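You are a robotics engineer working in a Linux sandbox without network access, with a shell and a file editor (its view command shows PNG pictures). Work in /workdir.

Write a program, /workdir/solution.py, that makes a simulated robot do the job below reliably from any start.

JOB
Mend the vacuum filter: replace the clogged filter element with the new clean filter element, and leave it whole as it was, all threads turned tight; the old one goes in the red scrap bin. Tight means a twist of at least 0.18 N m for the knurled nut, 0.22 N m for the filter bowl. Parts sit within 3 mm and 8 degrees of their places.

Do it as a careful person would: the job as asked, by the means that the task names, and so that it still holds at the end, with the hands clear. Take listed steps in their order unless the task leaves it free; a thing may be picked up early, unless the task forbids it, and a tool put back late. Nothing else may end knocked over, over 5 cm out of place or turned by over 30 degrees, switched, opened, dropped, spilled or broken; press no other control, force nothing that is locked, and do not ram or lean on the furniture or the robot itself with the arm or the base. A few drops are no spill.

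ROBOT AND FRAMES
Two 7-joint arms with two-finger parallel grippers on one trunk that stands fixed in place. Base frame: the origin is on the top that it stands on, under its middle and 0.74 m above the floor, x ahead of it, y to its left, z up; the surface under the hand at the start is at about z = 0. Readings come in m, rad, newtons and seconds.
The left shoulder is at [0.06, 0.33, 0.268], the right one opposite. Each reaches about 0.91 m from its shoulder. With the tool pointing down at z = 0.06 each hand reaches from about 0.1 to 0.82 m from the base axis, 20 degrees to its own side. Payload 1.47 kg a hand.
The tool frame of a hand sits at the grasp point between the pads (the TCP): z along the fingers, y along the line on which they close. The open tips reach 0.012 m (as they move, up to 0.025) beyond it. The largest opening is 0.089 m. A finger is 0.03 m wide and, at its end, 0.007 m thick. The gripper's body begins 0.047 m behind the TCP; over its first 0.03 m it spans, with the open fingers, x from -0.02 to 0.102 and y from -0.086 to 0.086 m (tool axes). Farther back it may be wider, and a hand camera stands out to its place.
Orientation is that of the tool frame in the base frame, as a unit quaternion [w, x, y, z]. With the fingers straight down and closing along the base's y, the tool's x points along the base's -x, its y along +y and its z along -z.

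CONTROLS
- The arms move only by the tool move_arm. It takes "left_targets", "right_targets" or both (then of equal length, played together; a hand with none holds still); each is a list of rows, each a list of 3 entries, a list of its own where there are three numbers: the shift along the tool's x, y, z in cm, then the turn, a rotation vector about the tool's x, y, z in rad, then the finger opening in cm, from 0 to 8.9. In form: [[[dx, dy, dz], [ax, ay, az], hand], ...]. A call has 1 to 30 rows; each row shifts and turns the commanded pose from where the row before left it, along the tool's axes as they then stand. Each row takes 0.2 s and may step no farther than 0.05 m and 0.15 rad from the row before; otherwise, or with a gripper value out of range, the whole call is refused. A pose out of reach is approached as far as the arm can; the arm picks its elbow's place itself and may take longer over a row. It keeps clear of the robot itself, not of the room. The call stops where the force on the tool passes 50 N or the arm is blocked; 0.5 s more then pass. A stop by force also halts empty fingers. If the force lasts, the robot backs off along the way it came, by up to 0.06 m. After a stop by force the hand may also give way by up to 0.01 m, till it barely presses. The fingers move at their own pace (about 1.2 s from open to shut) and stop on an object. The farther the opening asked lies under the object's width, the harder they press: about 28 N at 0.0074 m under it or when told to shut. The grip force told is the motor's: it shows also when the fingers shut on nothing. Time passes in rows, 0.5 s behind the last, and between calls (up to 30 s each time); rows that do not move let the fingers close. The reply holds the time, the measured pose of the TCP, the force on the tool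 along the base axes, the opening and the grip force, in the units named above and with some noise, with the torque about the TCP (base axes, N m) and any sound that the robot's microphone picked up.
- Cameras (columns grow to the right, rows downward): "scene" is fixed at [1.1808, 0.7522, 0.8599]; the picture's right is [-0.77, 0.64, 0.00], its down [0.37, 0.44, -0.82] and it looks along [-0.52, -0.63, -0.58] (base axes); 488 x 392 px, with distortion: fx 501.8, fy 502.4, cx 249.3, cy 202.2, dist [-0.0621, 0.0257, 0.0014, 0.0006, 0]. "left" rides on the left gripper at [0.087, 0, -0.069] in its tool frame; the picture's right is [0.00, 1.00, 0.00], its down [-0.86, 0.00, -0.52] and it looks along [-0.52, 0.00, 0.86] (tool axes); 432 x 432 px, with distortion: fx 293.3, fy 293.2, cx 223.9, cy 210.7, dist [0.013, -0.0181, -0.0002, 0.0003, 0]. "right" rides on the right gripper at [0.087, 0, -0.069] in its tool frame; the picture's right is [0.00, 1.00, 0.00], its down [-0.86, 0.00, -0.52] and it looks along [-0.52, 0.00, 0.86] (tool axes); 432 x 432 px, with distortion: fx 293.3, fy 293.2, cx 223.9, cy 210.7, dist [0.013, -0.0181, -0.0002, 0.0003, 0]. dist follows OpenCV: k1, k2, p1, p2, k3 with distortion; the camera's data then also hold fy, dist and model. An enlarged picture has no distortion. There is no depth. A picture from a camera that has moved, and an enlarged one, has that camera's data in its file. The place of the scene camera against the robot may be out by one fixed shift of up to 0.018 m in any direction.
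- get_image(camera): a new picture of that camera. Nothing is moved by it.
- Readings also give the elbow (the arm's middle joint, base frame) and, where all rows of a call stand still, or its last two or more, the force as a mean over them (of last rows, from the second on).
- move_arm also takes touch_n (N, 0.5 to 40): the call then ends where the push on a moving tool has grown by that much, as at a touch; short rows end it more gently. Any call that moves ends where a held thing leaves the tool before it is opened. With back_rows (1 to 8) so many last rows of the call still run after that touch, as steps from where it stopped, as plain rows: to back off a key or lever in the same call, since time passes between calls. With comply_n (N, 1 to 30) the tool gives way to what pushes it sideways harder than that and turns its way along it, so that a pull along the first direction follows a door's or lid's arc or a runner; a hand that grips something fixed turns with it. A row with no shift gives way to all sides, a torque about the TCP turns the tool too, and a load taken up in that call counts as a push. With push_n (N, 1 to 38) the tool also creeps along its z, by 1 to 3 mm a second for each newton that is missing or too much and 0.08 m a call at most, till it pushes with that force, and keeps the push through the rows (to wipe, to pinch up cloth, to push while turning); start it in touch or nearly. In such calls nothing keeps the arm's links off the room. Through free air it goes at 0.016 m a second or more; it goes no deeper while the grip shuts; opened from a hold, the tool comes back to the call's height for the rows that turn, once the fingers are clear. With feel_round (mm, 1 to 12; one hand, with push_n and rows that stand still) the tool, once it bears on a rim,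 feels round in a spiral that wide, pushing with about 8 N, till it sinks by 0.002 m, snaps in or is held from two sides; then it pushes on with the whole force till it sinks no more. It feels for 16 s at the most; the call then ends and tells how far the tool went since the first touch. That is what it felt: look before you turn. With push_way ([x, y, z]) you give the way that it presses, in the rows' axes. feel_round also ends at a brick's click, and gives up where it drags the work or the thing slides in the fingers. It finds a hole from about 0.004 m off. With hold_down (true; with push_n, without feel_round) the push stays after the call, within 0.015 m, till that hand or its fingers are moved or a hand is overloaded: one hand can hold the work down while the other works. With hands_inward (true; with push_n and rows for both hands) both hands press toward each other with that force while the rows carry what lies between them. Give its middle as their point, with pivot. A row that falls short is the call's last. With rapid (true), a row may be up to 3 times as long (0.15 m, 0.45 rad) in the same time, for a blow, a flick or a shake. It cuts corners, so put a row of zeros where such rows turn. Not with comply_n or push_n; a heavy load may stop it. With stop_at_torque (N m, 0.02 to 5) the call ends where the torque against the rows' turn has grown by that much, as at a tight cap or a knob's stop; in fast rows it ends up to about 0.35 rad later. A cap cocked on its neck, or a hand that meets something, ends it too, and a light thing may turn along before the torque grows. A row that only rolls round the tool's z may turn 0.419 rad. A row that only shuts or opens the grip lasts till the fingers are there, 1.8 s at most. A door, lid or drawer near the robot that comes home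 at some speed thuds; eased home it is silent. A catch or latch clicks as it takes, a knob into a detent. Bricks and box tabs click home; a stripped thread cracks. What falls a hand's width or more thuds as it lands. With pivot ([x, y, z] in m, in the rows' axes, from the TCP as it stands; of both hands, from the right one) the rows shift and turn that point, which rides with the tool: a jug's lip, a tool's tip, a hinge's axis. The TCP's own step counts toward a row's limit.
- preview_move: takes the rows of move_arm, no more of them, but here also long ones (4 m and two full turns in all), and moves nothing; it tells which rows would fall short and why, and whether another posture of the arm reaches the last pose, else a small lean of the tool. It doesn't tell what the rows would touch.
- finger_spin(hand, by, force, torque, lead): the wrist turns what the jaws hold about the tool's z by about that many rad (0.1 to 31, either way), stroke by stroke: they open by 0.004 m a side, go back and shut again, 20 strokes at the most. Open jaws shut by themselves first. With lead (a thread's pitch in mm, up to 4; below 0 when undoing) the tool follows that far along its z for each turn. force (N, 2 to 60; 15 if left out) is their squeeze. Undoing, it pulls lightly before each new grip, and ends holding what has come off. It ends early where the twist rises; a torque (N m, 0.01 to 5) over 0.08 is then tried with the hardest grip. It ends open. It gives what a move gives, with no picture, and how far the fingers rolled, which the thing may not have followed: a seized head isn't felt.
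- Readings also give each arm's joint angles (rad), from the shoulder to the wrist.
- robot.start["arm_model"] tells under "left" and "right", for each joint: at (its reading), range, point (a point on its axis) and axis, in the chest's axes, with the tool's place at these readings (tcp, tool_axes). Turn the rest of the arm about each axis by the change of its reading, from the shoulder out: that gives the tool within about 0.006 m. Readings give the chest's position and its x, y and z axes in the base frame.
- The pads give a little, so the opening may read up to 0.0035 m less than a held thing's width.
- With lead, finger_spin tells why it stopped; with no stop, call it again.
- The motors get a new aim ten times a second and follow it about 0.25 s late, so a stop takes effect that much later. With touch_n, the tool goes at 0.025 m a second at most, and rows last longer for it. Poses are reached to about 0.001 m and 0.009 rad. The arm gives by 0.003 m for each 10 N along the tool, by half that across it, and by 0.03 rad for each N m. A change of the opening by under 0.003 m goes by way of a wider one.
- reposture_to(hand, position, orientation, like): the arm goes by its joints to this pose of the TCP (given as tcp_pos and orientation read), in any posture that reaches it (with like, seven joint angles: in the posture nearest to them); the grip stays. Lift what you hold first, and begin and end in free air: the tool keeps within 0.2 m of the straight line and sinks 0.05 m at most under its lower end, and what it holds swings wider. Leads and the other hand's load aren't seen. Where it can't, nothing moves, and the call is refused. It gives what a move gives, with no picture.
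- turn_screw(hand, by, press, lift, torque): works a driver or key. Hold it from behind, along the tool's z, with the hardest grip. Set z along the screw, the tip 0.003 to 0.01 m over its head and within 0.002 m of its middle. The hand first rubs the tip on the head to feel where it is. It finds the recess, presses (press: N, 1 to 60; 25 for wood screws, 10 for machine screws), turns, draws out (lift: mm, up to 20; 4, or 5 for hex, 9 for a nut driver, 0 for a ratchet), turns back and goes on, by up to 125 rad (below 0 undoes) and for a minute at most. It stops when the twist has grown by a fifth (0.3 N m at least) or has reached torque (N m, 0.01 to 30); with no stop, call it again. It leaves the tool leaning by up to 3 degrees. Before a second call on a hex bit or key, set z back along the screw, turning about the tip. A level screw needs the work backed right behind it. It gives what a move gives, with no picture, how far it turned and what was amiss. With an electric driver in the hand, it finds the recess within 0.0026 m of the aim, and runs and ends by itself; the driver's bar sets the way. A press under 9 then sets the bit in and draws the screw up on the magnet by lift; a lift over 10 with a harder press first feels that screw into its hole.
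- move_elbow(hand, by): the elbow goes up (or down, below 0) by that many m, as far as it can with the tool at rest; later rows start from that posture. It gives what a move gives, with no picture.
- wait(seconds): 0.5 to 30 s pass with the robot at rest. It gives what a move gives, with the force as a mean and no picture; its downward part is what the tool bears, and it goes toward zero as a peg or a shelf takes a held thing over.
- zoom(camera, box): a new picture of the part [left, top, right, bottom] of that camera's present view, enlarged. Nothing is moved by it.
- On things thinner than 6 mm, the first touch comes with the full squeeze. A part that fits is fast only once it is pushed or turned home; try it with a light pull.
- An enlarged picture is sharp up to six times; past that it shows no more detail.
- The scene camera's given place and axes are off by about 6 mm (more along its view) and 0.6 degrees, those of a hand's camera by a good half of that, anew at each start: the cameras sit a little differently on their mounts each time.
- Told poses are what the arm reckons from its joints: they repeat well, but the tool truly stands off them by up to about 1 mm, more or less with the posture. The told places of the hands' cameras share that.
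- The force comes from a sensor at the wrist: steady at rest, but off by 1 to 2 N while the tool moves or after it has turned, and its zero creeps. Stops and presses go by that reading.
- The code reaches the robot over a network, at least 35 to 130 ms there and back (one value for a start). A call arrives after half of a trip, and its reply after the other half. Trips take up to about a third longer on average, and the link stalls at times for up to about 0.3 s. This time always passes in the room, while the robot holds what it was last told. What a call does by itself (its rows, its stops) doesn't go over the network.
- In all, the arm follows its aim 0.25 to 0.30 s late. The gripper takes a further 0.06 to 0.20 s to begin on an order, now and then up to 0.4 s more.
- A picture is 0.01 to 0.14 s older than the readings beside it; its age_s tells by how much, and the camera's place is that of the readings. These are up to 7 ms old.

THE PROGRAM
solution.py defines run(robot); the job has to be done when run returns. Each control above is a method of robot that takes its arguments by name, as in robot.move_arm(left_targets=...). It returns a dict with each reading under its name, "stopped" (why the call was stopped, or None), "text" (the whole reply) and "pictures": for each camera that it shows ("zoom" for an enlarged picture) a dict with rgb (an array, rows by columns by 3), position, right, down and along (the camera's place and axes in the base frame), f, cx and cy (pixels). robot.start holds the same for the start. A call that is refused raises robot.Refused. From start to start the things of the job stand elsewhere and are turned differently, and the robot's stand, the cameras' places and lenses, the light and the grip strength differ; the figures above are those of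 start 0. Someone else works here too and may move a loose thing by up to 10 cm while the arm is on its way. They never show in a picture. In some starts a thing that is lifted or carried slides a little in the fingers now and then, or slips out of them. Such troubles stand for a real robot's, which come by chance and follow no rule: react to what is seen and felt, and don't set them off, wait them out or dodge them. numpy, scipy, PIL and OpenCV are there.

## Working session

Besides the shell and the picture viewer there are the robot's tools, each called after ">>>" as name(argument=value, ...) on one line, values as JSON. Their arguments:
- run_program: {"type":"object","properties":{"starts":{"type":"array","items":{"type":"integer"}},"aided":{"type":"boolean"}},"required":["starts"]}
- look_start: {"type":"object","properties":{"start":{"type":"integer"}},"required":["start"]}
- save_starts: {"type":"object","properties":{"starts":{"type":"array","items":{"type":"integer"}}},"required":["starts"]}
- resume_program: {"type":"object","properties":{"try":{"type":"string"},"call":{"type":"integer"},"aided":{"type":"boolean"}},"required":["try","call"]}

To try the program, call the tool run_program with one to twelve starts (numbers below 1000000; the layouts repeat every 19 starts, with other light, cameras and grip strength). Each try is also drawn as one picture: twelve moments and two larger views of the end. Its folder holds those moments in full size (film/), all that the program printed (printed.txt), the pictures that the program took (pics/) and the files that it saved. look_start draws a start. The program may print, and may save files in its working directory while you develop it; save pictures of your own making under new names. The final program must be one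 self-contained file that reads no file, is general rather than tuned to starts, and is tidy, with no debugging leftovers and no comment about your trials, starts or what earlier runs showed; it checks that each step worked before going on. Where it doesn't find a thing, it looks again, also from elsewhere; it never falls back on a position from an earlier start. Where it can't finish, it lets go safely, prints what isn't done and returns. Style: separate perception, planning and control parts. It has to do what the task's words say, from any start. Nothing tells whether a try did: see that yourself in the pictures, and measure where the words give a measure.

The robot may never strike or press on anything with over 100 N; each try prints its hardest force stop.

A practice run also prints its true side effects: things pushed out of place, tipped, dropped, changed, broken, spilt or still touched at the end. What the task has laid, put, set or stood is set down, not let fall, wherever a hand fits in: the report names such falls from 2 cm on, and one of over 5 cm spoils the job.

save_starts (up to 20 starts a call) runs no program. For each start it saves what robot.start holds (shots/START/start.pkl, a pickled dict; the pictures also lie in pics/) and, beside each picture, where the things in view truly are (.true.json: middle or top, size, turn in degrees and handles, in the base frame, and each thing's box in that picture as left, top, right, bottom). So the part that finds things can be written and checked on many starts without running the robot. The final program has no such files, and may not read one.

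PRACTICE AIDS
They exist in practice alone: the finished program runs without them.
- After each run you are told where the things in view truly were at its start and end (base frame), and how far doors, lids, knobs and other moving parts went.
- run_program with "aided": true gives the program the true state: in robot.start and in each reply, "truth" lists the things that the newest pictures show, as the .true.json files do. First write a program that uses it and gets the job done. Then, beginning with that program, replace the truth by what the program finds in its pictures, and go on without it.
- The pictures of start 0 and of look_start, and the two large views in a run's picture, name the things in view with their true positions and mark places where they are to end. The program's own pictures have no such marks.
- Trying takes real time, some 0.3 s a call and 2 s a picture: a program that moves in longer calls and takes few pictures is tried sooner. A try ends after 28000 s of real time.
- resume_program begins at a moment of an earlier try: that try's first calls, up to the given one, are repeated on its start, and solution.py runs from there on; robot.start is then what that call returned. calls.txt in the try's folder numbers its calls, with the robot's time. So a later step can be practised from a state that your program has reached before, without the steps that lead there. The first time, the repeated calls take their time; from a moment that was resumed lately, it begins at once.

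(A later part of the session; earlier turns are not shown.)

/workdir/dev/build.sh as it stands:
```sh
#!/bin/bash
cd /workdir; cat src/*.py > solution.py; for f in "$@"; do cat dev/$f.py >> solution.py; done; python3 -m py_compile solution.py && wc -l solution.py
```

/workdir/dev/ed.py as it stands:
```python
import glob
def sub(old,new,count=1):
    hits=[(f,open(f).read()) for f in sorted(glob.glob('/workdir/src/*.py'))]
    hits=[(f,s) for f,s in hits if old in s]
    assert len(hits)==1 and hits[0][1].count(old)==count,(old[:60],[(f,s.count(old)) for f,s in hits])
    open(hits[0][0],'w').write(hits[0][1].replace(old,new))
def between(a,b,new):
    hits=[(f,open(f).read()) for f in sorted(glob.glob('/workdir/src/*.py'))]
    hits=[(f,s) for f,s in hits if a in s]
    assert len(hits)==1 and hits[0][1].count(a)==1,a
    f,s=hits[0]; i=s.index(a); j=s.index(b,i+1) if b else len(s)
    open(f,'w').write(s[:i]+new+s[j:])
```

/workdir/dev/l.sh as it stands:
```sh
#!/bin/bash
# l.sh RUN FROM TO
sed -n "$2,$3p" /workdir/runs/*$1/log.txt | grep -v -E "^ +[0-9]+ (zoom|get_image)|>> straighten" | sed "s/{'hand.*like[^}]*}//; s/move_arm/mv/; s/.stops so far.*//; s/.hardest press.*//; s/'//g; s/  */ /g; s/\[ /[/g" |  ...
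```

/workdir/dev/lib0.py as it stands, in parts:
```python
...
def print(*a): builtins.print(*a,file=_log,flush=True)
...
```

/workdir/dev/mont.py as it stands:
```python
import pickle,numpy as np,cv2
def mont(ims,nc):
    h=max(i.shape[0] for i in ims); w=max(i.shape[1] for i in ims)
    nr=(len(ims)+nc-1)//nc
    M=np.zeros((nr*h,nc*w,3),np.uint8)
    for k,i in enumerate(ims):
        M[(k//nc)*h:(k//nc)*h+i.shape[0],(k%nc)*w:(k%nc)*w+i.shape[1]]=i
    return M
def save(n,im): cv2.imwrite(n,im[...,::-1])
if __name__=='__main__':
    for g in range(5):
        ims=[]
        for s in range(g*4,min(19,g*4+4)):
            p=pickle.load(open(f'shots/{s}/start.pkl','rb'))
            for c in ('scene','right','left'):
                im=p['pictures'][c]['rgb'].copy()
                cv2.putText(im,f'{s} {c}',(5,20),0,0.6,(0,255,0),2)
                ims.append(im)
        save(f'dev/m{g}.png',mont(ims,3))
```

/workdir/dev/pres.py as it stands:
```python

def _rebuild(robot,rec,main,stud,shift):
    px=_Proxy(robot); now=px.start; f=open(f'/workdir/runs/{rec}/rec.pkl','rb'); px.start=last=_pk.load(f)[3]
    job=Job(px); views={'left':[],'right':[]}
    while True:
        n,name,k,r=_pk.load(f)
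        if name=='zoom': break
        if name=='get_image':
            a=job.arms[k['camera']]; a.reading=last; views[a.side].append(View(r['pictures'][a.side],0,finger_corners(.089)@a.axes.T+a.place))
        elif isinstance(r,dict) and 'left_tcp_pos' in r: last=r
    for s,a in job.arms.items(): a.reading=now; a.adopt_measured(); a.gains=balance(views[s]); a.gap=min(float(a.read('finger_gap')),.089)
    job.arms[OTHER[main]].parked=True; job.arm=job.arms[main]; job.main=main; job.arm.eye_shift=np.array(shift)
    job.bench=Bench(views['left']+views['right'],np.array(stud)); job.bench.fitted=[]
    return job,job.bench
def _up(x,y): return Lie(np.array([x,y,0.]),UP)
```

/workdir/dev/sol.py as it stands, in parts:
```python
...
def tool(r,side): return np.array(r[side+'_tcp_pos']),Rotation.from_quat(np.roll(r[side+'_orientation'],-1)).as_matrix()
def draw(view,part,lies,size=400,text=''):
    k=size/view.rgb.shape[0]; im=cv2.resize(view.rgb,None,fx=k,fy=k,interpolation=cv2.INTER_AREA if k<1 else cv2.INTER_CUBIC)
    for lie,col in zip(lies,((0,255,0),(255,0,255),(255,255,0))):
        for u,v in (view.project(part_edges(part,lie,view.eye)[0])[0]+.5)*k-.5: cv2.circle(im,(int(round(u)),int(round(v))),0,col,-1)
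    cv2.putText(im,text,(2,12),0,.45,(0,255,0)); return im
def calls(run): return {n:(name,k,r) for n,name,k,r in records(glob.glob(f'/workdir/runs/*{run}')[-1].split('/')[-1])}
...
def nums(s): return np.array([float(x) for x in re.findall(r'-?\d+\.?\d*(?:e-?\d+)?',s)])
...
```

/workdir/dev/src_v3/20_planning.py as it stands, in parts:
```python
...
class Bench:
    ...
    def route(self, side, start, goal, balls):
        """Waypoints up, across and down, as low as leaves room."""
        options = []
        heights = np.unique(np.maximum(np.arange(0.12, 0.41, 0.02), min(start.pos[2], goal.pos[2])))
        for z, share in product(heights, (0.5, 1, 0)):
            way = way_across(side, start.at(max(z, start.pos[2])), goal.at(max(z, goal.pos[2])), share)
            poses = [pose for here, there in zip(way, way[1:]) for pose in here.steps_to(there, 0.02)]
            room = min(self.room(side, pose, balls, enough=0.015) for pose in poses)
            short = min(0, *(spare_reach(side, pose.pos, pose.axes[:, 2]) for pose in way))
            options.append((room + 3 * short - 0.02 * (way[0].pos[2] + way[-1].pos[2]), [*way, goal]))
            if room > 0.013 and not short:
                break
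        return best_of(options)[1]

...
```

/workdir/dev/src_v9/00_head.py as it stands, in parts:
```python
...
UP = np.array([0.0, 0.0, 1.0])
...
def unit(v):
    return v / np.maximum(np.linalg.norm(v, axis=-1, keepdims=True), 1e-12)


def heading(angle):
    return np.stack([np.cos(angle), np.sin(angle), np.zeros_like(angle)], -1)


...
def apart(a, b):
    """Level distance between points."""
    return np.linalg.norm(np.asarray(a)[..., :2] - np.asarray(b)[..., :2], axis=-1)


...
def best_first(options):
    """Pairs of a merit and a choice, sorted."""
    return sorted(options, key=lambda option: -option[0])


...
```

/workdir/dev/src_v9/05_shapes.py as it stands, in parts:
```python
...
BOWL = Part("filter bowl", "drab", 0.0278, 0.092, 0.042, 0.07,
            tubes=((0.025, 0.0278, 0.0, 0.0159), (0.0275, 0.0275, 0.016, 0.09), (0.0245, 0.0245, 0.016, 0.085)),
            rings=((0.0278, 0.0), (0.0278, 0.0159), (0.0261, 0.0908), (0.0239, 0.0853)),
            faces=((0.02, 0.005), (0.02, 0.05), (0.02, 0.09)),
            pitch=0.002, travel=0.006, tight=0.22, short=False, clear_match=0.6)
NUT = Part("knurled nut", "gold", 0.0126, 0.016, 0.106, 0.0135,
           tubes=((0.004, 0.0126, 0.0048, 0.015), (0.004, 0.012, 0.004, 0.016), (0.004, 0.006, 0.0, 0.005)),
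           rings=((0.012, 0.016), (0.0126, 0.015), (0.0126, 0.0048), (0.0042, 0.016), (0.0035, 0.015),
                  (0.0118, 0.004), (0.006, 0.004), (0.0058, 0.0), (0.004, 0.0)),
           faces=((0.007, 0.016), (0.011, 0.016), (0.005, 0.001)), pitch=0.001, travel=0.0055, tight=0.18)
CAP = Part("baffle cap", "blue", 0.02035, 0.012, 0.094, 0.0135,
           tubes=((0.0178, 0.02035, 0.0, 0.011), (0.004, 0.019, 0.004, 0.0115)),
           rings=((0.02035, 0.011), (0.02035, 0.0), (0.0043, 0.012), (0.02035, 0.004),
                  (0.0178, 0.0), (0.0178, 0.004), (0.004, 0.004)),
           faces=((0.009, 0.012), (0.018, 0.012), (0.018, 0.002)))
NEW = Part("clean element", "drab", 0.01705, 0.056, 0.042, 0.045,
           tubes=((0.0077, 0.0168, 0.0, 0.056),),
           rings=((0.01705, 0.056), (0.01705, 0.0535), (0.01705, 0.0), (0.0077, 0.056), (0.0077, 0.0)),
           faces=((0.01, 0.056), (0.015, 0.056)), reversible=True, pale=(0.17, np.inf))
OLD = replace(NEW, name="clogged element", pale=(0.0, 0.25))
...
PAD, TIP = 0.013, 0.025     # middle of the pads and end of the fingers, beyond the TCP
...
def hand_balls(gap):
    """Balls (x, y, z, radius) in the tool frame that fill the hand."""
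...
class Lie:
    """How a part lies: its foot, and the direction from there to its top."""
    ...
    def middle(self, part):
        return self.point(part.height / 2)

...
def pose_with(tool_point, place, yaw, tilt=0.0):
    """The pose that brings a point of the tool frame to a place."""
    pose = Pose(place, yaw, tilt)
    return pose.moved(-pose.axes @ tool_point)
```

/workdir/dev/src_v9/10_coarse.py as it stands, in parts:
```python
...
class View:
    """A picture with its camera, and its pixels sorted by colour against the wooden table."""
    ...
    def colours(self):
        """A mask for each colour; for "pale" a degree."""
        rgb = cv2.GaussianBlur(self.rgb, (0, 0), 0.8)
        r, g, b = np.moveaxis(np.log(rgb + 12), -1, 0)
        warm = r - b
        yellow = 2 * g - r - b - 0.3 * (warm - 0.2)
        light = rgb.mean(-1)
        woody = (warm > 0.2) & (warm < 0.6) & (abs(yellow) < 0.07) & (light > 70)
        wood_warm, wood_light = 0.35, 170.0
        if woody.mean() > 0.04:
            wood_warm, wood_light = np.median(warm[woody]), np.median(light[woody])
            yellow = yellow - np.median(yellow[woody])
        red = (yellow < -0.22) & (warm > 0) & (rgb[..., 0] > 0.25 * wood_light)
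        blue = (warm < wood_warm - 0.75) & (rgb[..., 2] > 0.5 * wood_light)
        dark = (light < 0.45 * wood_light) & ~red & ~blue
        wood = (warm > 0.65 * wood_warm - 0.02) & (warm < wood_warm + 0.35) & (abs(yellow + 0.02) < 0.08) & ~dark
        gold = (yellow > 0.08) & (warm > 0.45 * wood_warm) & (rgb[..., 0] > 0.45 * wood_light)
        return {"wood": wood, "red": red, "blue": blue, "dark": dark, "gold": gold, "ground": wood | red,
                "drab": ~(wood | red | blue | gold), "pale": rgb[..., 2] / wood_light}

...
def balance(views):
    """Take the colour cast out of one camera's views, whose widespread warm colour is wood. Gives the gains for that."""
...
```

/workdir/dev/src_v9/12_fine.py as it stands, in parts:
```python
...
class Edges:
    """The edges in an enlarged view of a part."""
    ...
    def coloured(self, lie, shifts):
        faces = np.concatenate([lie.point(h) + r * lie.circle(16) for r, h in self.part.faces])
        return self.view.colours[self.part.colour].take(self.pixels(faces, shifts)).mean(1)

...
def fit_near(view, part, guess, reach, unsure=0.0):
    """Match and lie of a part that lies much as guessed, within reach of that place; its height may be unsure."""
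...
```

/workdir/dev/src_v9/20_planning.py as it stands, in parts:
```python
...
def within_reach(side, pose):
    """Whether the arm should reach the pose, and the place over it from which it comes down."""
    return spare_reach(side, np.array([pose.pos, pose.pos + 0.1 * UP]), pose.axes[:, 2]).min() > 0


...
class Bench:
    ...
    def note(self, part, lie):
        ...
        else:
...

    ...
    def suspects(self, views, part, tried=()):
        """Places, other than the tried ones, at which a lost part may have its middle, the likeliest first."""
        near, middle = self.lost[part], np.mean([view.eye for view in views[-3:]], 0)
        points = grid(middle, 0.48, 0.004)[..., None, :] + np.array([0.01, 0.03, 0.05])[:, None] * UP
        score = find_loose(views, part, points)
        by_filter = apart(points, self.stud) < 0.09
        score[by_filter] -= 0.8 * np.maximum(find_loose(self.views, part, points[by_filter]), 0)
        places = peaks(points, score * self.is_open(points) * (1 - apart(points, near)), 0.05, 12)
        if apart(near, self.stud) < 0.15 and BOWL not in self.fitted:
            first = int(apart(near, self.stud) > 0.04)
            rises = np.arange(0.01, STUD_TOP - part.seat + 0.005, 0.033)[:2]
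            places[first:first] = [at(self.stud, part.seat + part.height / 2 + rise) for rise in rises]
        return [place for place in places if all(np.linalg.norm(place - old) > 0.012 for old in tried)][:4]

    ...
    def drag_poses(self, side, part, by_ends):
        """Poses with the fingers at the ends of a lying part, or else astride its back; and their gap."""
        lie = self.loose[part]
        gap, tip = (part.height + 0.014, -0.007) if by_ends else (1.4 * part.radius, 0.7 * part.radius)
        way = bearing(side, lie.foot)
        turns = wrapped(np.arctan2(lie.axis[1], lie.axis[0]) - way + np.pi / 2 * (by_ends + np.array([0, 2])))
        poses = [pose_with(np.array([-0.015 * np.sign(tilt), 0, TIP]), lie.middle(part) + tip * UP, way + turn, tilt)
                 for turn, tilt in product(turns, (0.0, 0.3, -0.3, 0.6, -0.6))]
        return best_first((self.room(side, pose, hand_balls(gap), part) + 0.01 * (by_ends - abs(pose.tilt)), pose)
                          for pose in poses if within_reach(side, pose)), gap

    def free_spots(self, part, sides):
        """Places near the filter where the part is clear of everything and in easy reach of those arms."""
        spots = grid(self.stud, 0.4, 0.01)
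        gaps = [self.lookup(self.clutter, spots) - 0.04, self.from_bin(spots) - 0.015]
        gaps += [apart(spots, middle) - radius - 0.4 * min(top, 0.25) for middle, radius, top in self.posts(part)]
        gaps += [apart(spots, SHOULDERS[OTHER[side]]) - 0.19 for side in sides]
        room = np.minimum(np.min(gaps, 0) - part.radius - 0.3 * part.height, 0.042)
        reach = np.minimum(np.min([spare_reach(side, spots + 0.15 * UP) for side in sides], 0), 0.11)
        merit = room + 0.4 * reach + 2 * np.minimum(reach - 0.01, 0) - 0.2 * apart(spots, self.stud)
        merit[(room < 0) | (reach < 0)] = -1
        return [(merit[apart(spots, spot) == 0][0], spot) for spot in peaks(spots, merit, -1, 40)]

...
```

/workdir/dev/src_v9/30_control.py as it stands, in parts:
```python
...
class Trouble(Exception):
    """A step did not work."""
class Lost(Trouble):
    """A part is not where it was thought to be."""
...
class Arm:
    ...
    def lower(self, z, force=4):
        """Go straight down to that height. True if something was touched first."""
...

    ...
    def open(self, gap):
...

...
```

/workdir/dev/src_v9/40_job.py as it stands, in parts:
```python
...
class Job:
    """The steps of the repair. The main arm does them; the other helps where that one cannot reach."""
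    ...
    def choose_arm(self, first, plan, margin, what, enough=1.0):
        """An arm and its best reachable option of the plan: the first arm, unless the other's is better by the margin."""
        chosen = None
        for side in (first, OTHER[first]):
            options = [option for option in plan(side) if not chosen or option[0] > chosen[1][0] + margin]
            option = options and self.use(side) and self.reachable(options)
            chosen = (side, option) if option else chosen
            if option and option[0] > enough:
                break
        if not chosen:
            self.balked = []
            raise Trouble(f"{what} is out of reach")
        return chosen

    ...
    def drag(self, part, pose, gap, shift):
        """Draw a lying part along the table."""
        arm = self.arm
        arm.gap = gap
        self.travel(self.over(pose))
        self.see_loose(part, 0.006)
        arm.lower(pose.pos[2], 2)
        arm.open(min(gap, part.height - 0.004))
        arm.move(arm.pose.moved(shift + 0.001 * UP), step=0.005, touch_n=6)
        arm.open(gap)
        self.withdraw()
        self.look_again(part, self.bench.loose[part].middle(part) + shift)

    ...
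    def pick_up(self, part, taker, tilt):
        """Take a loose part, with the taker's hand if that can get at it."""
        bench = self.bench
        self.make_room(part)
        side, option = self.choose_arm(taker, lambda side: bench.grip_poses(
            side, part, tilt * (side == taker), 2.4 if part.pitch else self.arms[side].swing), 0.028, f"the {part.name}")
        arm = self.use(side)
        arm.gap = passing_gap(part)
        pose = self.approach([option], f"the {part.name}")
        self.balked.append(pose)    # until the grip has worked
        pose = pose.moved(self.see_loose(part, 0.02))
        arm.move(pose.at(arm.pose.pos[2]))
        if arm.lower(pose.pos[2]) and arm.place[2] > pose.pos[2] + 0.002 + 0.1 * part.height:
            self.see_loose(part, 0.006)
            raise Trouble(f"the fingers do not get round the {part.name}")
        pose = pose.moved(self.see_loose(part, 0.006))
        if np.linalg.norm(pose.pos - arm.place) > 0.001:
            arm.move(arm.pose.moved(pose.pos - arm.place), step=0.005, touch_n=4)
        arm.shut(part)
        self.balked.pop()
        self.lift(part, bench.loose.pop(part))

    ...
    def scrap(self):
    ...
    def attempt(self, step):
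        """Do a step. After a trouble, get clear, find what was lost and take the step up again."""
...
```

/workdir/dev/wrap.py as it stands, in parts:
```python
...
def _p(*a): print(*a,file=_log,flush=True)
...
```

```bash
cd /workdir; n=$(grep -n "!! fetch" runs/058_start5007/log.txt | head -1 | cut -d: -f1); W=170 dev/l.sh 058_start5007 $((n-95)) $((n)) | grep -v "reposture\|= examine\|>> locate\|>> examine\|>> take" | sed 's/ q \[[^]]*\]//'
```

```text
 = fit_near [baffle cap] [0.8082,Lie[367.2 36.7 20.3][0.63 0.78 0. ]] 0.2s
 734 1355.0 r mv 1 [365. 34. 126.4] F [0.2, 0.2, -0.1] Tz 0.0 gap 0.06 0.0 el -0.0 
 735 1359.2 r mv 18 {touch_n: 4} [365.2 34.9 38.2] F [0.0, -0.2, 0.3] Tz 0.0 gap 0.06 0.1 el -0.04 
 = fit_near [baffle cap] [0.8859,Lie[366.4 37.4 20.3][0.64 0.77 0. ]] 0.2s
 737 1360.4 r mv 1 {touch_n: 4} [364.2 33.8 36.9] F [0.1, 0.1, -0.1] Tz 0.0 gap 0.06 0.1 el -0.04 
 738 1361.8 r mv 1 [364.2 33.8 36.9] F [0.3, 0.2, 0.0] Tz 0.0 gap 0.0396 23.2 el -0.04 
>> lift [baffle cap,Lie[366.4 37.4 20.3][0.64 0.77 -0. ]]
 = grip Lie[-0. -0. 17.1][0.97 -0. 0.25]
 739 1362.9 r mv 2 {touch_n: 12} [364.4 33.7 45.1] F [0.1, 0.3, 0.0] Tz 0.0 gap 0.0396 22.6 el -0.04 
 T baffle cap [0.371, 0.04, 0.028] tilt 90 yaw -39.0 [0.003, 0.053]
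 740 1363.7 r mv 1 [364. 34.2 56.9] F [0.0, 0.1, -0.2] Tz 0.0 gap 0.0396 22.4 el -0.03 
 T baffle cap [0.37, 0.041, 0.04] tilt 90 yaw -39.0 [0.015, 0.065]
>> put_down_for [right]
>> put_aside [right]
 = reachable [[0.1310,Pose[363.4 33.4 36.9],0.88,0.25]] [0.1310,Pose[363.4 33.4 36.9],0.88,0.25] 0.0s
 742 1367.4 r mv 2 [363.9 34.1 56.6] F [-0.3, -0.2, -0.3] Tz -0.01 gap 0.0396 22.4 el -0.03 
 = fit_held [baffle cap] [0.7996,Lie[365.9 37.7 40. ][0.64 0.77 -0. ]] 0.4s
 = grip Lie[-0.2 -0. 17.1][0.97 -0. 0.25]
>> set_down [Pose[363.4 33.4 36.9],0.88,0.25,0.0597]
 744 1370.5 r mv 14 {touch_n: 3} [363.6 34.4 36.6] F [-0.2, 0.4, 0.2] Tz -0.01 gap 0.0396 21.9 el -0.04 {stopped: 9 (right hand): touch}
 T baffle cap [0.37, 0.041, 0.02] tilt 90 yaw -40.0 [-0.005, 0.045]
 745 1371.8 r mv 1 [363.6 34.5 36.5] F [0.1, 0.3, -0.4] Tz 0.0 gap 0.06 0.2 el -0.04 
 746 1373.2 r mv 3 [363.1 34.3 127. ] F [0.1, 0.4, 0.1] Tz -0.01 gap 0.06 0.1 el -0.0 
>> look_again [baffle cap,[0.37 0.0421 0.0204]]
 747 1375.0 r mv 4 [366.8 36.9 179.9] F [-0.4, 0.6, -0.4] Tz 0.0 gap 0.0887 0.0 el -0.01 
 749 1379.0 r mv 1 [370.5 39.8 180.7] F [0.3, 0.6, 0.0] Tz 0.0 gap 0.0887 0.0 el -0.01 
 = fit_anyhow [baffle cap] [0.8011,Lie[365.8 37.9 20.3][0.64 0.77 0. ]] 1.1s
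## fit baffle cap 0.80 err [-0. 1. 0.] tilt 90 true 90
>> pick_up [baffle cap,right,0.0000]
>> make_room [baffle cap]
 = reachable [[-0.0009,Pose[377.8 52.3 35.3],0.88,-0.45]] [-0.0188,Pose[363.5 35.2 37.5],0.88,0.25] 0.1s
 = reachable [[-0.0188,Pose[363.5 35.2 37.5],0.88,0.25]] [-0.0188,Pose[363.5 35.2 37.5],0.88,0.25] 0.1s
 758 1392.7 r mv 4 [364.3 35. 125.8] F [0.3, 0.7, -0.2] Tz 0.0 gap 0.06 0.0 el -0.0 
 = fit_near [baffle cap] [0.7091,Lie[366.2 38. 20.3][0.64 0.77 0. ]] 0.2s
 760 1393.8 r mv 1 [364.2 35.2 126. ] F [0.2, 0.6, -0.2] Tz -0.01 gap 0.06 0.0 el -0.01 
 761 1398.1 r mv 18 {touch_n: 4} [364.7 35.9 37.9] F [0.0, -0.7, 0.1] Tz 0.02 gap 0.06 0.1 el -0.03 
 = fit_near [baffle cap] [0.8532,Lie[365.2 37.5 20.3][0.64 0.77 0. ]] 0.2s
 763 1399.2 r mv 1 {touch_n: 4} [362.4 35. 37.4] F [0.1, -0.4, 0.1] Tz 0.01 gap 0.06 0.1 el -0.03 
 764 1400.7 r mv 1 [362.3 34.9 37.3] F [0.2, -0.2, 0.1] Tz 0.01 gap 0.0396 22.7 el -0.03 
 T baffle cap [0.369, 0.042, 0.02] tilt 90 yaw -40.0 [-0.005, 0.045]
>> lift [baffle cap,Lie[365.2 37.5 20.3][0.64 0.77 0. ]]
 = grip Lie[-0.4 0. 17.4][0.97 -0. 0.24]
 765 1401.7 r mv 2 {touch_n: 12} [362.1 34.1 44.9] F [0.2, -0.2, -0.2] Tz 0.01 gap 0.0396 22.2 el -0.03 
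 T baffle cap [0.369, 0.041, 0.027] tilt 90 yaw -40.0 [0.002, 0.052]
 766 1402.6 r mv 1 [362.5 34.3 56.8] F [0.0, 0.2, 0.0] Tz -0.01 gap 0.0396 22.6 el -0.03 
 T baffle cap [0.369, 0.042, 0.039] tilt 90 yaw -40.0 [0.014, 0.064]
>> put_down_for [right]
>> put_aside [right]
 T baffle cap [0.369, 0.041, 0.039] tilt 90 yaw -40.0 [0.014, 0.064]
 = reachable [[0.1311,Pose[363.5 33.6 37.3],0.88,0.25]] [0.1311,Pose[363.5 33.6 37.3],0.88,0.25] 0.0s
 768 1406.3 r mv 2 [363.8 34.6 56.7] F [-0.5, 0.1, -0.2] Tz -0.02 gap 0.0396 22.4 el -0.03 
 T baffle cap [0.37, 0.042, 0.039] tilt 90 yaw -40.0 [0.014, 0.064]
 = fit_held [baffle cap] [0.8016,Lie[366.1 38.2 39.3][0.64 0.77 0. ]] 0.4s
 = grip Lie[-0.2 -0. 17.9][0.97 -0. 0.24]
>> set_down [Pose[363.5 33.6 37.3],0.88,0.25,0.0597]
 770 1409.2 r mv 14 {touch_n: 3} [363.9 34. 37.6] F [0.2, 0.0, 0.4] Tz 0.01 gap 0.0396 22.5 el -0.03 {stopped: 9 (right hand): touch}
 T baffle cap [0.371, 0.041, 0.02] tilt 90 yaw -40.0 [-0.005, 0.045]
 771 1410.5 r mv 1 [363.9 34. 37.5] F [0.1, 0.1, 0.0] Tz 0.0 gap 0.06 0.0 el -0.03 
 772 1411.8 r mv 3 [363.1 34. 126.6] F [0.4, 0.3, 0.6] Tz 0.01 gap 0.06 0.0 el -0.0 
>> look_again [baffle cap,[0.3705 0.0418 0.0204]]
 773 1413.6 r mv 4 [366.8 36.7 180.4] F [0.5, 0.4, 0.1] Tz -0.01 gap 0.0887 0.0 el -0.01 
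 775 1417.7 r mv 1 [369.7 39.7 179.9] F [0.4, 0.3, -0.2] Tz 0.0 gap 0.0887 0.1 el -0.01 
 = fit_anyhow [baffle cap] [0.8071,Lie[366.4 37.7 20.3][0.64 0.77 0. ]] 1.0s
## fit baffle cap 0.81 err [-1. 1. 0.] tilt 90 true 90
!! fetch Trouble(the baffle cap cannot be got upright)
```

```bash
cd /workdir; for n in $(grep -n "!! pick_up Lost('the baffle" runs/058_start5007/log.txt | cut -d: -f1); do sed -n "$((n-11)),$((n))p" runs/058_start5007/log.txt | sed 's/  */ /g; s/ q \[[^]]*\]//' | cut -c1-170; echo; done
```

```text
 = reachable [[0.0000,Pose[ 288.7 -217.9 35.3],-0.84,-0.45]] [0.0000,Pose[ 288.7 -217.9 35.3],-0.84,-0.45] 0.1s
 = reachable [[0.0000,Pose[ 288.7 -217.9 35.3],-0.84,-0.45]] [0.0000,Pose[ 288.7 -217.9 35.3],-0.84,-0.45] 0.1s
 537 1031.8 r move_arm 1 [ 294.2 -201.4 309.7] F [-1.2, -0.5, 2.2] Tz 0.0 gap 0.06 0.1 el 0.04 
 538 1033.6 r reposture_t 0 {'hand': 'right', 'position': [0.2943748146109242, -0.20143084613448603, 0.31], 'orientation': [0.0, 0.9228642584257737, -0.38512538285634557,
 539 1036.0 r move_arm 9 [ 288.6 -218.3 127.1] F [-0.2, -1.7, 2.2] Tz -0.09 gap 0.06 0.1 el 0.0 
 540 zoom {'camera': 'right', 'box': [147, 49, 302, 204]}
 = fit_near [baffle cap] [0.8650,Lie[ 276.7 -204.6 20.3][ 0.67 -0.74 0. ]] 0.2s
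 541 1037.2 r move_arm 1 [ 289.4 -218.9 127.2] F [0.0, -1.4, 2.6] Tz -0.07 gap 0.06 0.1 el 0.0 
 542 1041.6 r move_arm 19 {'touch_n': 4} [ 288.7 -218.1 34.5] F [0.0, 0.1, 0.3] Tz 0.0 gap 0.06 0.0 el -0.01 
 543 zoom {'camera': 'right', 'box': [149, 204, 306, 360]}
 = fit_near [baffle cap] [0.4327,Lie[ 276.5 -204.2 20.3][ 0.67 -0.74 -0. ]] 0.2s
!! pick_up Lost('the baffle cap is not where it was')

 = reachable [[-0.0009,Pose[378. 51.1 35.3],0.87,-0.45]] [-0.0009,Pose[378. 51.1 35.3],0.87,-0.45] 0.1s
 = reachable [[-0.0009,Pose[378. 51.1 35.3],0.87,-0.45]] [-0.0009,Pose[378. 51.1 35.3],0.87,-0.45] 0.1s
 605 1151.9 r move_arm 1 [374.1 45.5 180. ] F [0.4, 2.0, -4.1] Tz 0.01 gap 0.06 0.2 el -0.01 
 606 1155.1 r reposture_t 0 {'hand': 'right', 'position': [0.3740073569432998, 0.04553963025656477, 0.18035], 'orientation': [0.0, 0.906767220513442, 0.4216316019967272, 
 607 1157.0 r move_arm 6 [377.8 51.5 127.5] F [-0.2, 0.2, 0.9] Tz 0.01 gap 0.06 0.1 el -0.04 
 608 zoom {'camera': 'right', 'box': [150, 50, 304, 204]}
 = fit_near [baffle cap] [0.8489,Lie[366.5 36.9 20.3][0.64 0.77 0. ]] 0.2s
 609 1158.1 r move_arm 1 [378.6 50.7 127.4] F [-0.4, 0.0, 0.5] Tz 0.02 gap 0.06 0.0 el -0.04 
 610 1162.5 r move_arm 19 {'touch_n': 4} [378.7 50.8 34.4] F [-0.1, 0.1, 0.4] Tz 0.01 gap 0.06 0.0 el -0.04 
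 611 zoom {'camera': 'right', 'box': [149, 205, 305, 361]}
 = fit_near [baffle cap] [0.4723,Lie[366.5 37.5 20.3][ 0.66 0.75 -0. ]] 0.2s
!! pick_up Lost('the baffle cap is not where it was')
```

```bash
cd /workdir/dev; grep "= stud" ../runs/058_start5007/log.txt; cat > t35.py <<'E'
from sol import *
C=calls('058_start5007'); sh=nums([l for l in open('/workdir/runs/058_start5007/log.txt') if '= stud' in l][-1])[3:]
g=balance([View(C[n][2]['pictures']['right']) for n in C if C[n][0]=='get_image' and C[n][1]['camera']=='right'][:4])
ims=[]
for n,l in ((540,[276.7,-204.6,20.3,.67,-.74,0]),(543,[276.5,-204.2,20.3,.67,-.74,0]),(611,[366.5,37.5,20.3,.66,.75,0])):
    lie=Lie(np.array(l[:3])/1e3,unit(np.array(l[3:])))
    v=View(C[n][2]['pictures']['zoom'],tool(C[n-1][2],'right')[1]@sh,gains=g)
    m,l2=fit_near(v,CAP,lie,.006)
    ims.append(np.uint8(np.clip(draw(v,CAP,[l2],400,f'{n} {m:.2f} {Edges(v,CAP,lie.foot).coloured(l2,np.zeros((1,3)))}'),0,255)))
save('m.png',mont(ims,3))
E
python3 t35.py
```

```text
  = stud [ 0.295 -0.07   0.   ] [-0.0071 -0.0034 -0.0012]
  = stud [ 0.2899 -0.0691  0.    ] [-0.0068 -0.0022 -0.002 ]
```

View /workdir/dev/m.png

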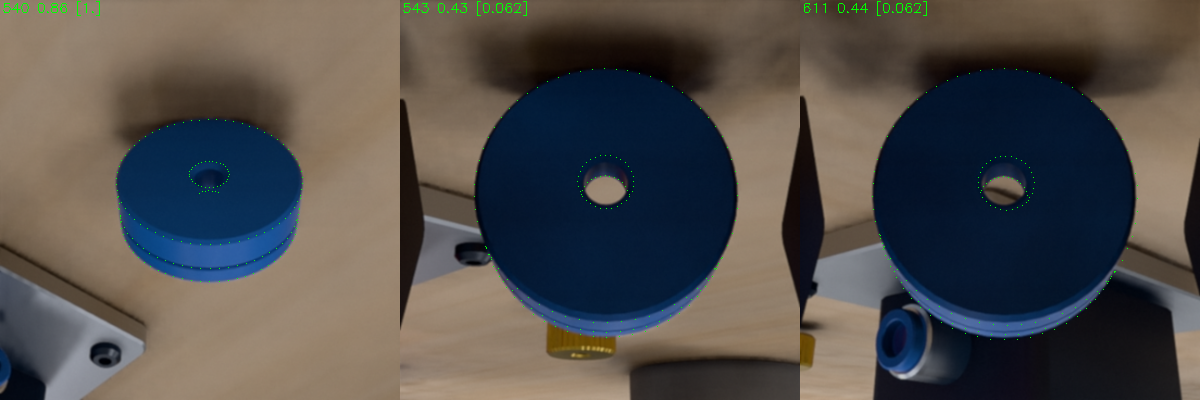

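```bash
cd /workdir/dev; cat > e54.py <<'E'
from ed import *
sub('''        blue = (warm < wood_warm - 0.75) & (rgb[..., 2] > 0.5 * wood_light)
''','''        blue = warm < wood_warm - np.where(rgb[..., 2] > 0.5 * wood_light, 0.75, 1.3)
''')
sub('''        self.balked.pop()
''','''        self.balked = []
''')
sub('''        if apart(near, self.stud) < 0.15 and BOWL not in self.fitted:
            first = int(apart(near, self.stud) > 0.04)
''','''        if BOWL not in self.fitted:
            first = np.searchsorted([0.04, 0.15], apart(near, self.stud))
''')
E
python3 e54.py; sed -i 's/^save(.*//; s/    ims.append.*/    print(m)/' t35.py; python3 t35.py; cd ..; n=$(grep -n "INJECT clog" runs/058_start5015/log.txt | head -1 | cut -d: -f1); W=190 dev/l.sh 058_start5015 $((n)) $((n+175)) | grep -v "reposture\|= examine\|>> locate\|>> examine\|>> take\|way_into\|>> fetch\|>> scrap" | sed 's/ q \[[^]]*\]//' | awk '/preview/{c++; if(c>1) next} !/preview/{c=0} {print}' | head -75
```

```text
0.86454797
0.75276774
0.75964576
!! INJECT clogged element 3 18
 171 294.9 l mv 18 [862.2 52.3 166.2] F [0.4, -0.1, 0.0] Tz 0.0 gap 0.0245 0.0 el -0.0 {heard: thud}
 T clogged filter element [0.799, 0.084, 0.017] tilt 90 yaw -25.0 [-0.006, 0.041]
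!! put_in_bin Lost(the clogged element slipped out of the fingers)
 172 299.6 l mv 18 [594.8 60.1 309.5] F [-0.3, -0.5, -0.6] Tz 0.0 gap 0.0887 0.1 el 0.0 
 = suspects [[.,.,.]] [[0.771 0.0717 0.05 ],[0.5803 -0.0401 0.08 ],[0.5803 -0.0401 0.113 ],[0.791 0.0957 0.03 ]] 0.7s
## suspects clogged element ([0.799, 0.084, 0.017], 90) [30, 251, 251, 14]
 179 311.6 l mv 4 [619.9 115.3 310.1] F [-0.9, 0.2, -0.3] Tz -0.02 gap 0.0887 0.0 el 0.0 
 = fit_anyhow [clogged element] [0.3967,Lie[806.8 110.6 17. ][-0.41 -0.91 0. ]] 7.3s
## fit clogged element 0.40 err [-4. 1. 0.] tilt 90 true 90
 185 327.8 l mv 8 [549.6 -15.4 310.5] F [-0.4, 0.0, -0.7] Tz -0.01 gap 0.0887 0.0 el 0.0 
 = fit_anyhow [clogged element] [0.0000,Lie[584.2 -2. 59. ][-0.15 -0.99 -0. ]] 7.4s
## fit clogged element 0.00 err [-219. -114. 42.] tilt 90 true 90
 = fit_anyhow [clogged element] [0.0000,Lie[584.5 -1.8 59. ][-0.15 -0.99 0. ]] 5.5s
## fit clogged element 0.00 err [-219. -113. 42.] tilt 90 true 90
 196 356.6 l mv 9 [630.1 145.5 310. ] F [-0.6, 0.4, -0.5] Tz -0.01 gap 0.0887 0.1 el -0.01 
 = fit_anyhow [clogged element] [0.6351,Lie[787. 58.8 15.7][0.42 0.91 0. ]] 5.0s
## fit clogged element 0.64 err [-0. 0. -1.] tilt 90 true 90
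 = reachable [[-0.0001,Pose[861.9 51.8 71.9],-0.33,0.70]] [-0.0001,Pose[861.9 51.8 71.9],-0.33,0.70] 0.1s
>> pick_up [clogged element,left,0.7000]
>> make_room [clogged element]
 = reachable [[-0.0058,Pose[797.1 85. 37.8],2.71,-0.60]] [-0.0058,Pose[797.1 85. 37.8],2.71,-0.60] 0.3s
>> drag [clogged element,Pose[797.1 85. 37.8],2.71,-0.60,0.0700,[-0.0327 0.0151 0. ]]
 205 380.1 l mv 14 [796.8 85.1 128.3] F [-0.8, 0.3, -0.2] Tz -0.01 gap 0.07 0.0 el -0.0 
 = fit_near [clogged element] [0.7295,Lie[790.5 56.7 15.7][0.42 0.91 0. ]] 0.1s
 207 383.0 l mv 18 {touch_n: 2} [797. 84.9 86.5] F [-0.7, 0.2, 0.8] Tz 0.02 gap 0.07 0.1 el -0.01 {stopped: 10 (left hand): touch}
 T red scrap bin [0.866, 0.063, 0.038] tilt 0 yaw 163.0 [0.0, 0.075]
 208 384.2 l mv 1 [797.7 85. 88.8] F [-0.6, 0.3, 3.3] Tz 0.03 gap 0.052 0.3 el -0.01 
 T red scrap bin [0.867, 0.059, 0.038] tilt 0 yaw 163.0 [0.0, 0.075]
 209 386.4 l mv 8 {touch_n: 6} [764.7 99.7 87.5] F [0.0, -0.4, -0.6] Tz 0.03 gap 0.052 0.0 el -0.01 
 210 388.4 l mv 1 [764.8 99.6 87.6] F [-0.2, -0.3, -0.2] Tz 0.02 gap 0.07 0.0 el -0.01 
 211 390.0 l mv 1 [765.3 99.8 126.1] F [0.0, -0.3, -0.3] Tz 0.03 gap 0.07 0.0 el -0.01 
>> look_again [clogged element,[0.7695 0.0972 0.0157]]
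 212 393.7 l mv 13 [630.2 145. 309.6] F [-0.1, -0.3, -0.3] Tz 0.0 gap 0.0887 0.0 el -0.02 
 = fit_anyhow [clogged element] [0.5761,Lie[810.9 109.7 15.7][-0.42 -0.91 0. ]] 4.0s
## fit clogged element 0.58 err [0. 0. -1.] tilt 90 true 90
 219 409.1 l mv 7 [509.6 134.9 309.3] F [-0.1, 0.0, -0.5] Tz 0.01 gap 0.0887 0.0 el -0.0 
 221 414.7 l mv 9 [389.9 126.3 367.2] F [0.8, -0.4, -0.8] Tz 0.02 gap 0.0887 0.0 el 0.0 
 222 417.3 l mv 10 [246.7 214.7 629.4] F [0.8, -0.4, -0.8] Tz 0.02 gap 0.0887 0.1 el -0.0 
 223 419.7 r mv 9 [389.7 -183.7 386.8] F [-3.5, 0.3, -1.4] Tz 0.02 gap 0.0887 0.2 el 0.0 
 = reachable [[-0.1431,Pose[791.2 67.5 27. ],1.13,0.97]] [-0.1431,Pose[791.2 67.5 27. ],1.13,0.97] 0.1s
 = reachable [[-0.1431,Pose[791.2 67.5 27. ],1.13,0.97]] [-0.1431,Pose[791.2 67.5 27. ],1.13,0.97] 0.1s
 226 426.9 r mv 30 [775. 55.5 123.8] F [-1.3, 1.1, -0.2] Tz -0.18 gap 0.0529 0.2 el -0.06 
 227 427.7 r mv 1 [791.9 66.5 125. ] F [-0.8, 1.2, 0.0] Tz -0.13 gap 0.0529 0.0 el -0.06 
 = fit_near [clogged element] [0.9466,Lie[810.7 110. 13.4][-0.43 -0.9 0. ]] 0.2s
 229 428.7 r mv 1 [791.6 66.3 124.5] F [-1.0, 1.1, 0.1] Tz -0.15 gap 0.0529 0.0 el -0.06 
 230 431.1 r mv 20 {touch_n: 4} [792.4 66.9 92.5] F [-0.2, 0.7, 0.8] Tz -0.04 gap 0.0529 0.1 el -0.06 {stopped: 9 (right hand): touch}
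 T red scrap bin [0.868, 0.059, 0.037] tilt 0 yaw 163.0 [0.0, 0.075]
 = fit_near [clogged element] [0.9359,Lie[811.2 109.7 14.3][-0.43 -0.9 0. ]] 0.2s
!! pick_up Trouble(the fingers do not get round the clogged element)
 232 432.9 r mv 1 [791.8 66.5 123.2] F [0.0, 0.0, 0.0] Tz 0.0 gap 0.0529 0.0 el -0.06 
 T red scrap bin [0.868, 0.059, 0.038] tilt 0 yaw 163.0 [0.0, 0.075]
 233 440.6 r mv 30 [406.4 -172.9 387.5] F [-2.6, -0.6, -1.5] Tz 0.01 gap 0.0529 0.0 el 0.0 
 234 441.4 r mv 1 [390.1 -183.2 387.9] F [-2.7, -0.5, -1.4] Tz 0.01 gap 0.0529 0.0 el 0.0 
 235 443.8 r mv 9 [260.8 -240.6 630.6] F [-2.8, -0.7, -1.4] Tz 0.01 gap 0.0529 0.1 el 0.0 
 236 446.4 l mv 10 [389.2 126.3 367.5] F [0.3, -0.1, -0.4] Tz 0.02 gap 0.0887 0.2 el -0.0 
 = reachable [[-0.0001,Pose[861.9 51.8 71.9],-0.33,0.70]] [-0.0001,Pose[861.9 51.8 71.9],-0.33,0.70] 0.1s
>> pick_up [clogged element,left,0.7000]
>> make_room [clogged element]
 = reachable [[-0.0062,Pose[797.4 85.1 37.8],2.70,-0.60]] [-0.0062,Pose[797.4 85.1 37.8],2.70,-0.60] 0.3s
>> drag [clogged element,Pose[797.4 85.1 37.8],2.70,-0.60,0.0700,[-0.0326 0.0152 0. ]]
 240 457.8 l mv 28 [796.8 85.2 128.1] F [-0.2, -0.4, 0.5] Tz 0.04 gap 0.07 0.1 el 0.0 
 = fit_near [clogged element] [0.9228,Lie[814.4 108.2 15.7][-0.42 -0.91 0. ]] 0.1s
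 242 460.7 l mv 18 {touch_n: 2} [797.3 85.1 84.7] F [-0.2, 0.1, 0.4] Tz 0.0 gap 0.07 0.0 el -0.01 {stopped: 11 (left hand): touch}
 243 461.9 l mv 1 [797.7 85.2 86.2] F [0.5, 0.6, 2.0] Tz 0.0 gap 0.052 0.5 el -0.01 
 T red scrap bin [0.87, 0.053, 0.038] tilt 0 yaw 164.0 [0.0, 0.075]
 244 464.1 l mv 8 {touch_n: 6} [765. 100.3 85.1] F [-0.4, 0.0, 0.1] Tz 0.03 gap 0.052 0.1 el -0.0 
 245 465.3 l mv 1 [764.8 100.7 86.2] F [-0.5, -0.3, 0.3] Tz 0.04 gap 0.07 0.1 el -0.0 
 246 466.3 l mv 2 [764.7 100.1 126.9] F [-0.7, 0.1, 0.0] Tz 0.02 gap 0.07 0.1 el -0.01 
>> look_again [clogged element,[0.77 0.0981 0.0157]]
 247 469.9 l mv 13 [630.1 144.8 311.1] F [0.0, -0.2, 0.0] Tz 0.0 gap 0.0887 0.1 el -0.01 
 = fit_anyhow [clogged element] [0.5509,Lie[806. 111.3 16.8][-0.39 -0.92 0.08]] 2.6s
## fit clogged element 0.55 err [-4. 2. 2.] tilt 85 true 90
 254 483.2 l mv 7 [510.1 135.7 310.4] F [-0.4, 0.2, 0.1] Tz 0.01 gap 0.0887 0.0 el -0.0 
 256 488.8 l mv 9 [389.7 126.1 367.1] F [-0.1, -0.3, -0.2] Tz 0.03 gap 0.0887 0.1 el -0.01 
```

```bash
cd /workdir/dev; cat > e55.py <<'E'
from ed import *
between('''        poses = [pose_with(np.array([-0.015 * np.sign(tilt)''','''    def free_spots(''','''        options = []
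        for turn, tilt, aside in product(turns, (0.0, 0.3, -0.3, 0.6, -0.6), np.linspace(-0.012, 0.012, 5)):
            place = lie.middle(part) + tip * UP + aside * heading(way + turn)
            pose = pose_with(np.array([-0.015 * np.sign(tilt), 0, TIP]), place, way + turn, tilt)
            if within_reach(side, pose):
                room = self.room(side, pose, hand_balls(gap), part, 0.006)
                options.append((room + 2 * min(room, 0) + 0.01 * (by_ends - abs(tilt)) - 0.4 * abs(aside), pose))
        return best_first(options), gap

''')
sub('''        arm.lower(pose.pos[2], 2)
        arm.open(min(''','''        if arm.lower(pose.pos[2], 2) and arm.place[2] > pose.pos[2] + part.radius:
            self.balked.append(pose)
            raise Trouble(f"the fingers do not get at the {part.name}")
        arm.open(min(''')
E
python3 e55.py; grep "= stud" ../runs/058_start5015/log.txt; cat > p5015.py <<'E'
TRIES=6
def run(robot):
    x=[float(v) for v in [l for l in open('/workdir/runs/058_start5015/log.txt') if '= stud' in l][-1].replace('[',' ').replace(']',' ').split()[2:]]
    job,b=_rebuild(robot,'058_start5015','left',x[:3],x[3:])
    b.note(CAP,_up(.408,-.031)); b.note(NUT,_up(.58,.099)); b.note(BOWL,_up(.451,.08)); b.note(NEW,_up(.47,-.062))
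    first=[1]
    def step():
        if first and first.pop(): raise Lost(OLD,'slipped',np.array([.79,.05,.1]))
        job.scrap()
    try: job.attempt(step); print('scrapped')
    except Exception: _p(_tb.format_exc()); print(_tb.format_exc()[-100:])
E
cat >> pres.py <<'E'
_loc=Job.locate
def _locate(s,*a):
    try: return _loc(s,*a)
    except Trouble as t:
        if 'not to be found' in str(t): raise RuntimeError('not found') from None
        raise
Job.locate=_locate
E
./build.sh wrap pres p5015
```

```text
  = stud [ 0.58  -0.045  0.   ] [-0.      0.0025  0.0023]
  = stud [ 0.5802 -0.0398  0.    ] [-0.0008  0.0021  0.0012]
1966 solution.py
```

>>> resume_program(try="058_start5015", call=171, aided=true)

```text
start 5015: the program ran to its end; ended at 559 s after 115 calls; force stops 0; side effects: none; picture: runs/059_start5015/film.png
truly, at the start (base frame, m): clean filter element middle [0.47, -0.062, 0.028], turned -159.0 degrees; baffle cap middle [0.58, -0.04, 0.1], turned 180.0 degrees; knurled nut middle [0.58, -0.04, 0.114], turned 180.0 degrees; filter bowl middle [0.58, -0.04, 0.088], turned 180.0 degrees; clogged filter element middle [0.58, -0.04, 0.07], turned -180.0 degrees; red scrap bin top [0.861, 0.05, 0.003], turned 163.0 degrees; leaflet middle [0.629, -0.257, 0.133], turned -169.0 degrees
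truly, at the end (base frame, m): clean filter element middle [0.47, -0.062, 0.028], turned -159.0 degrees; baffle cap middle [0.408, -0.031, 0.006], turned 162.0 degrees; knurled nut middle [0.58, 0.099, 0.008], turned -19.0 degrees; filter bowl middle [0.451, 0.08, 0.046], turned -42.0 degrees; clogged filter element middle [0.764, 0.1, 0.017], turned -25.0 degrees; red scrap bin top [0.866, 0.05, 0.003], turned 162.0 degrees; red scrap bin middle [0.87, 0.063, 0.038], turned 162.0 degrees; leaflet middle [0.629, -0.257, 0.133], turned -169.0 degrees
!! pick_up the fingers do not get round the clogged element
!! pick_up the fingers do not get round the clogged element
!! pick_up the clogged element is out of reach
!! pick_up the fingers do not get round the clogged element
!! pick_up the fingers do not get round the clogged element
ot get round the {part.name}")
<run_path>.Trouble: the fingers do not get round the clogged element
```

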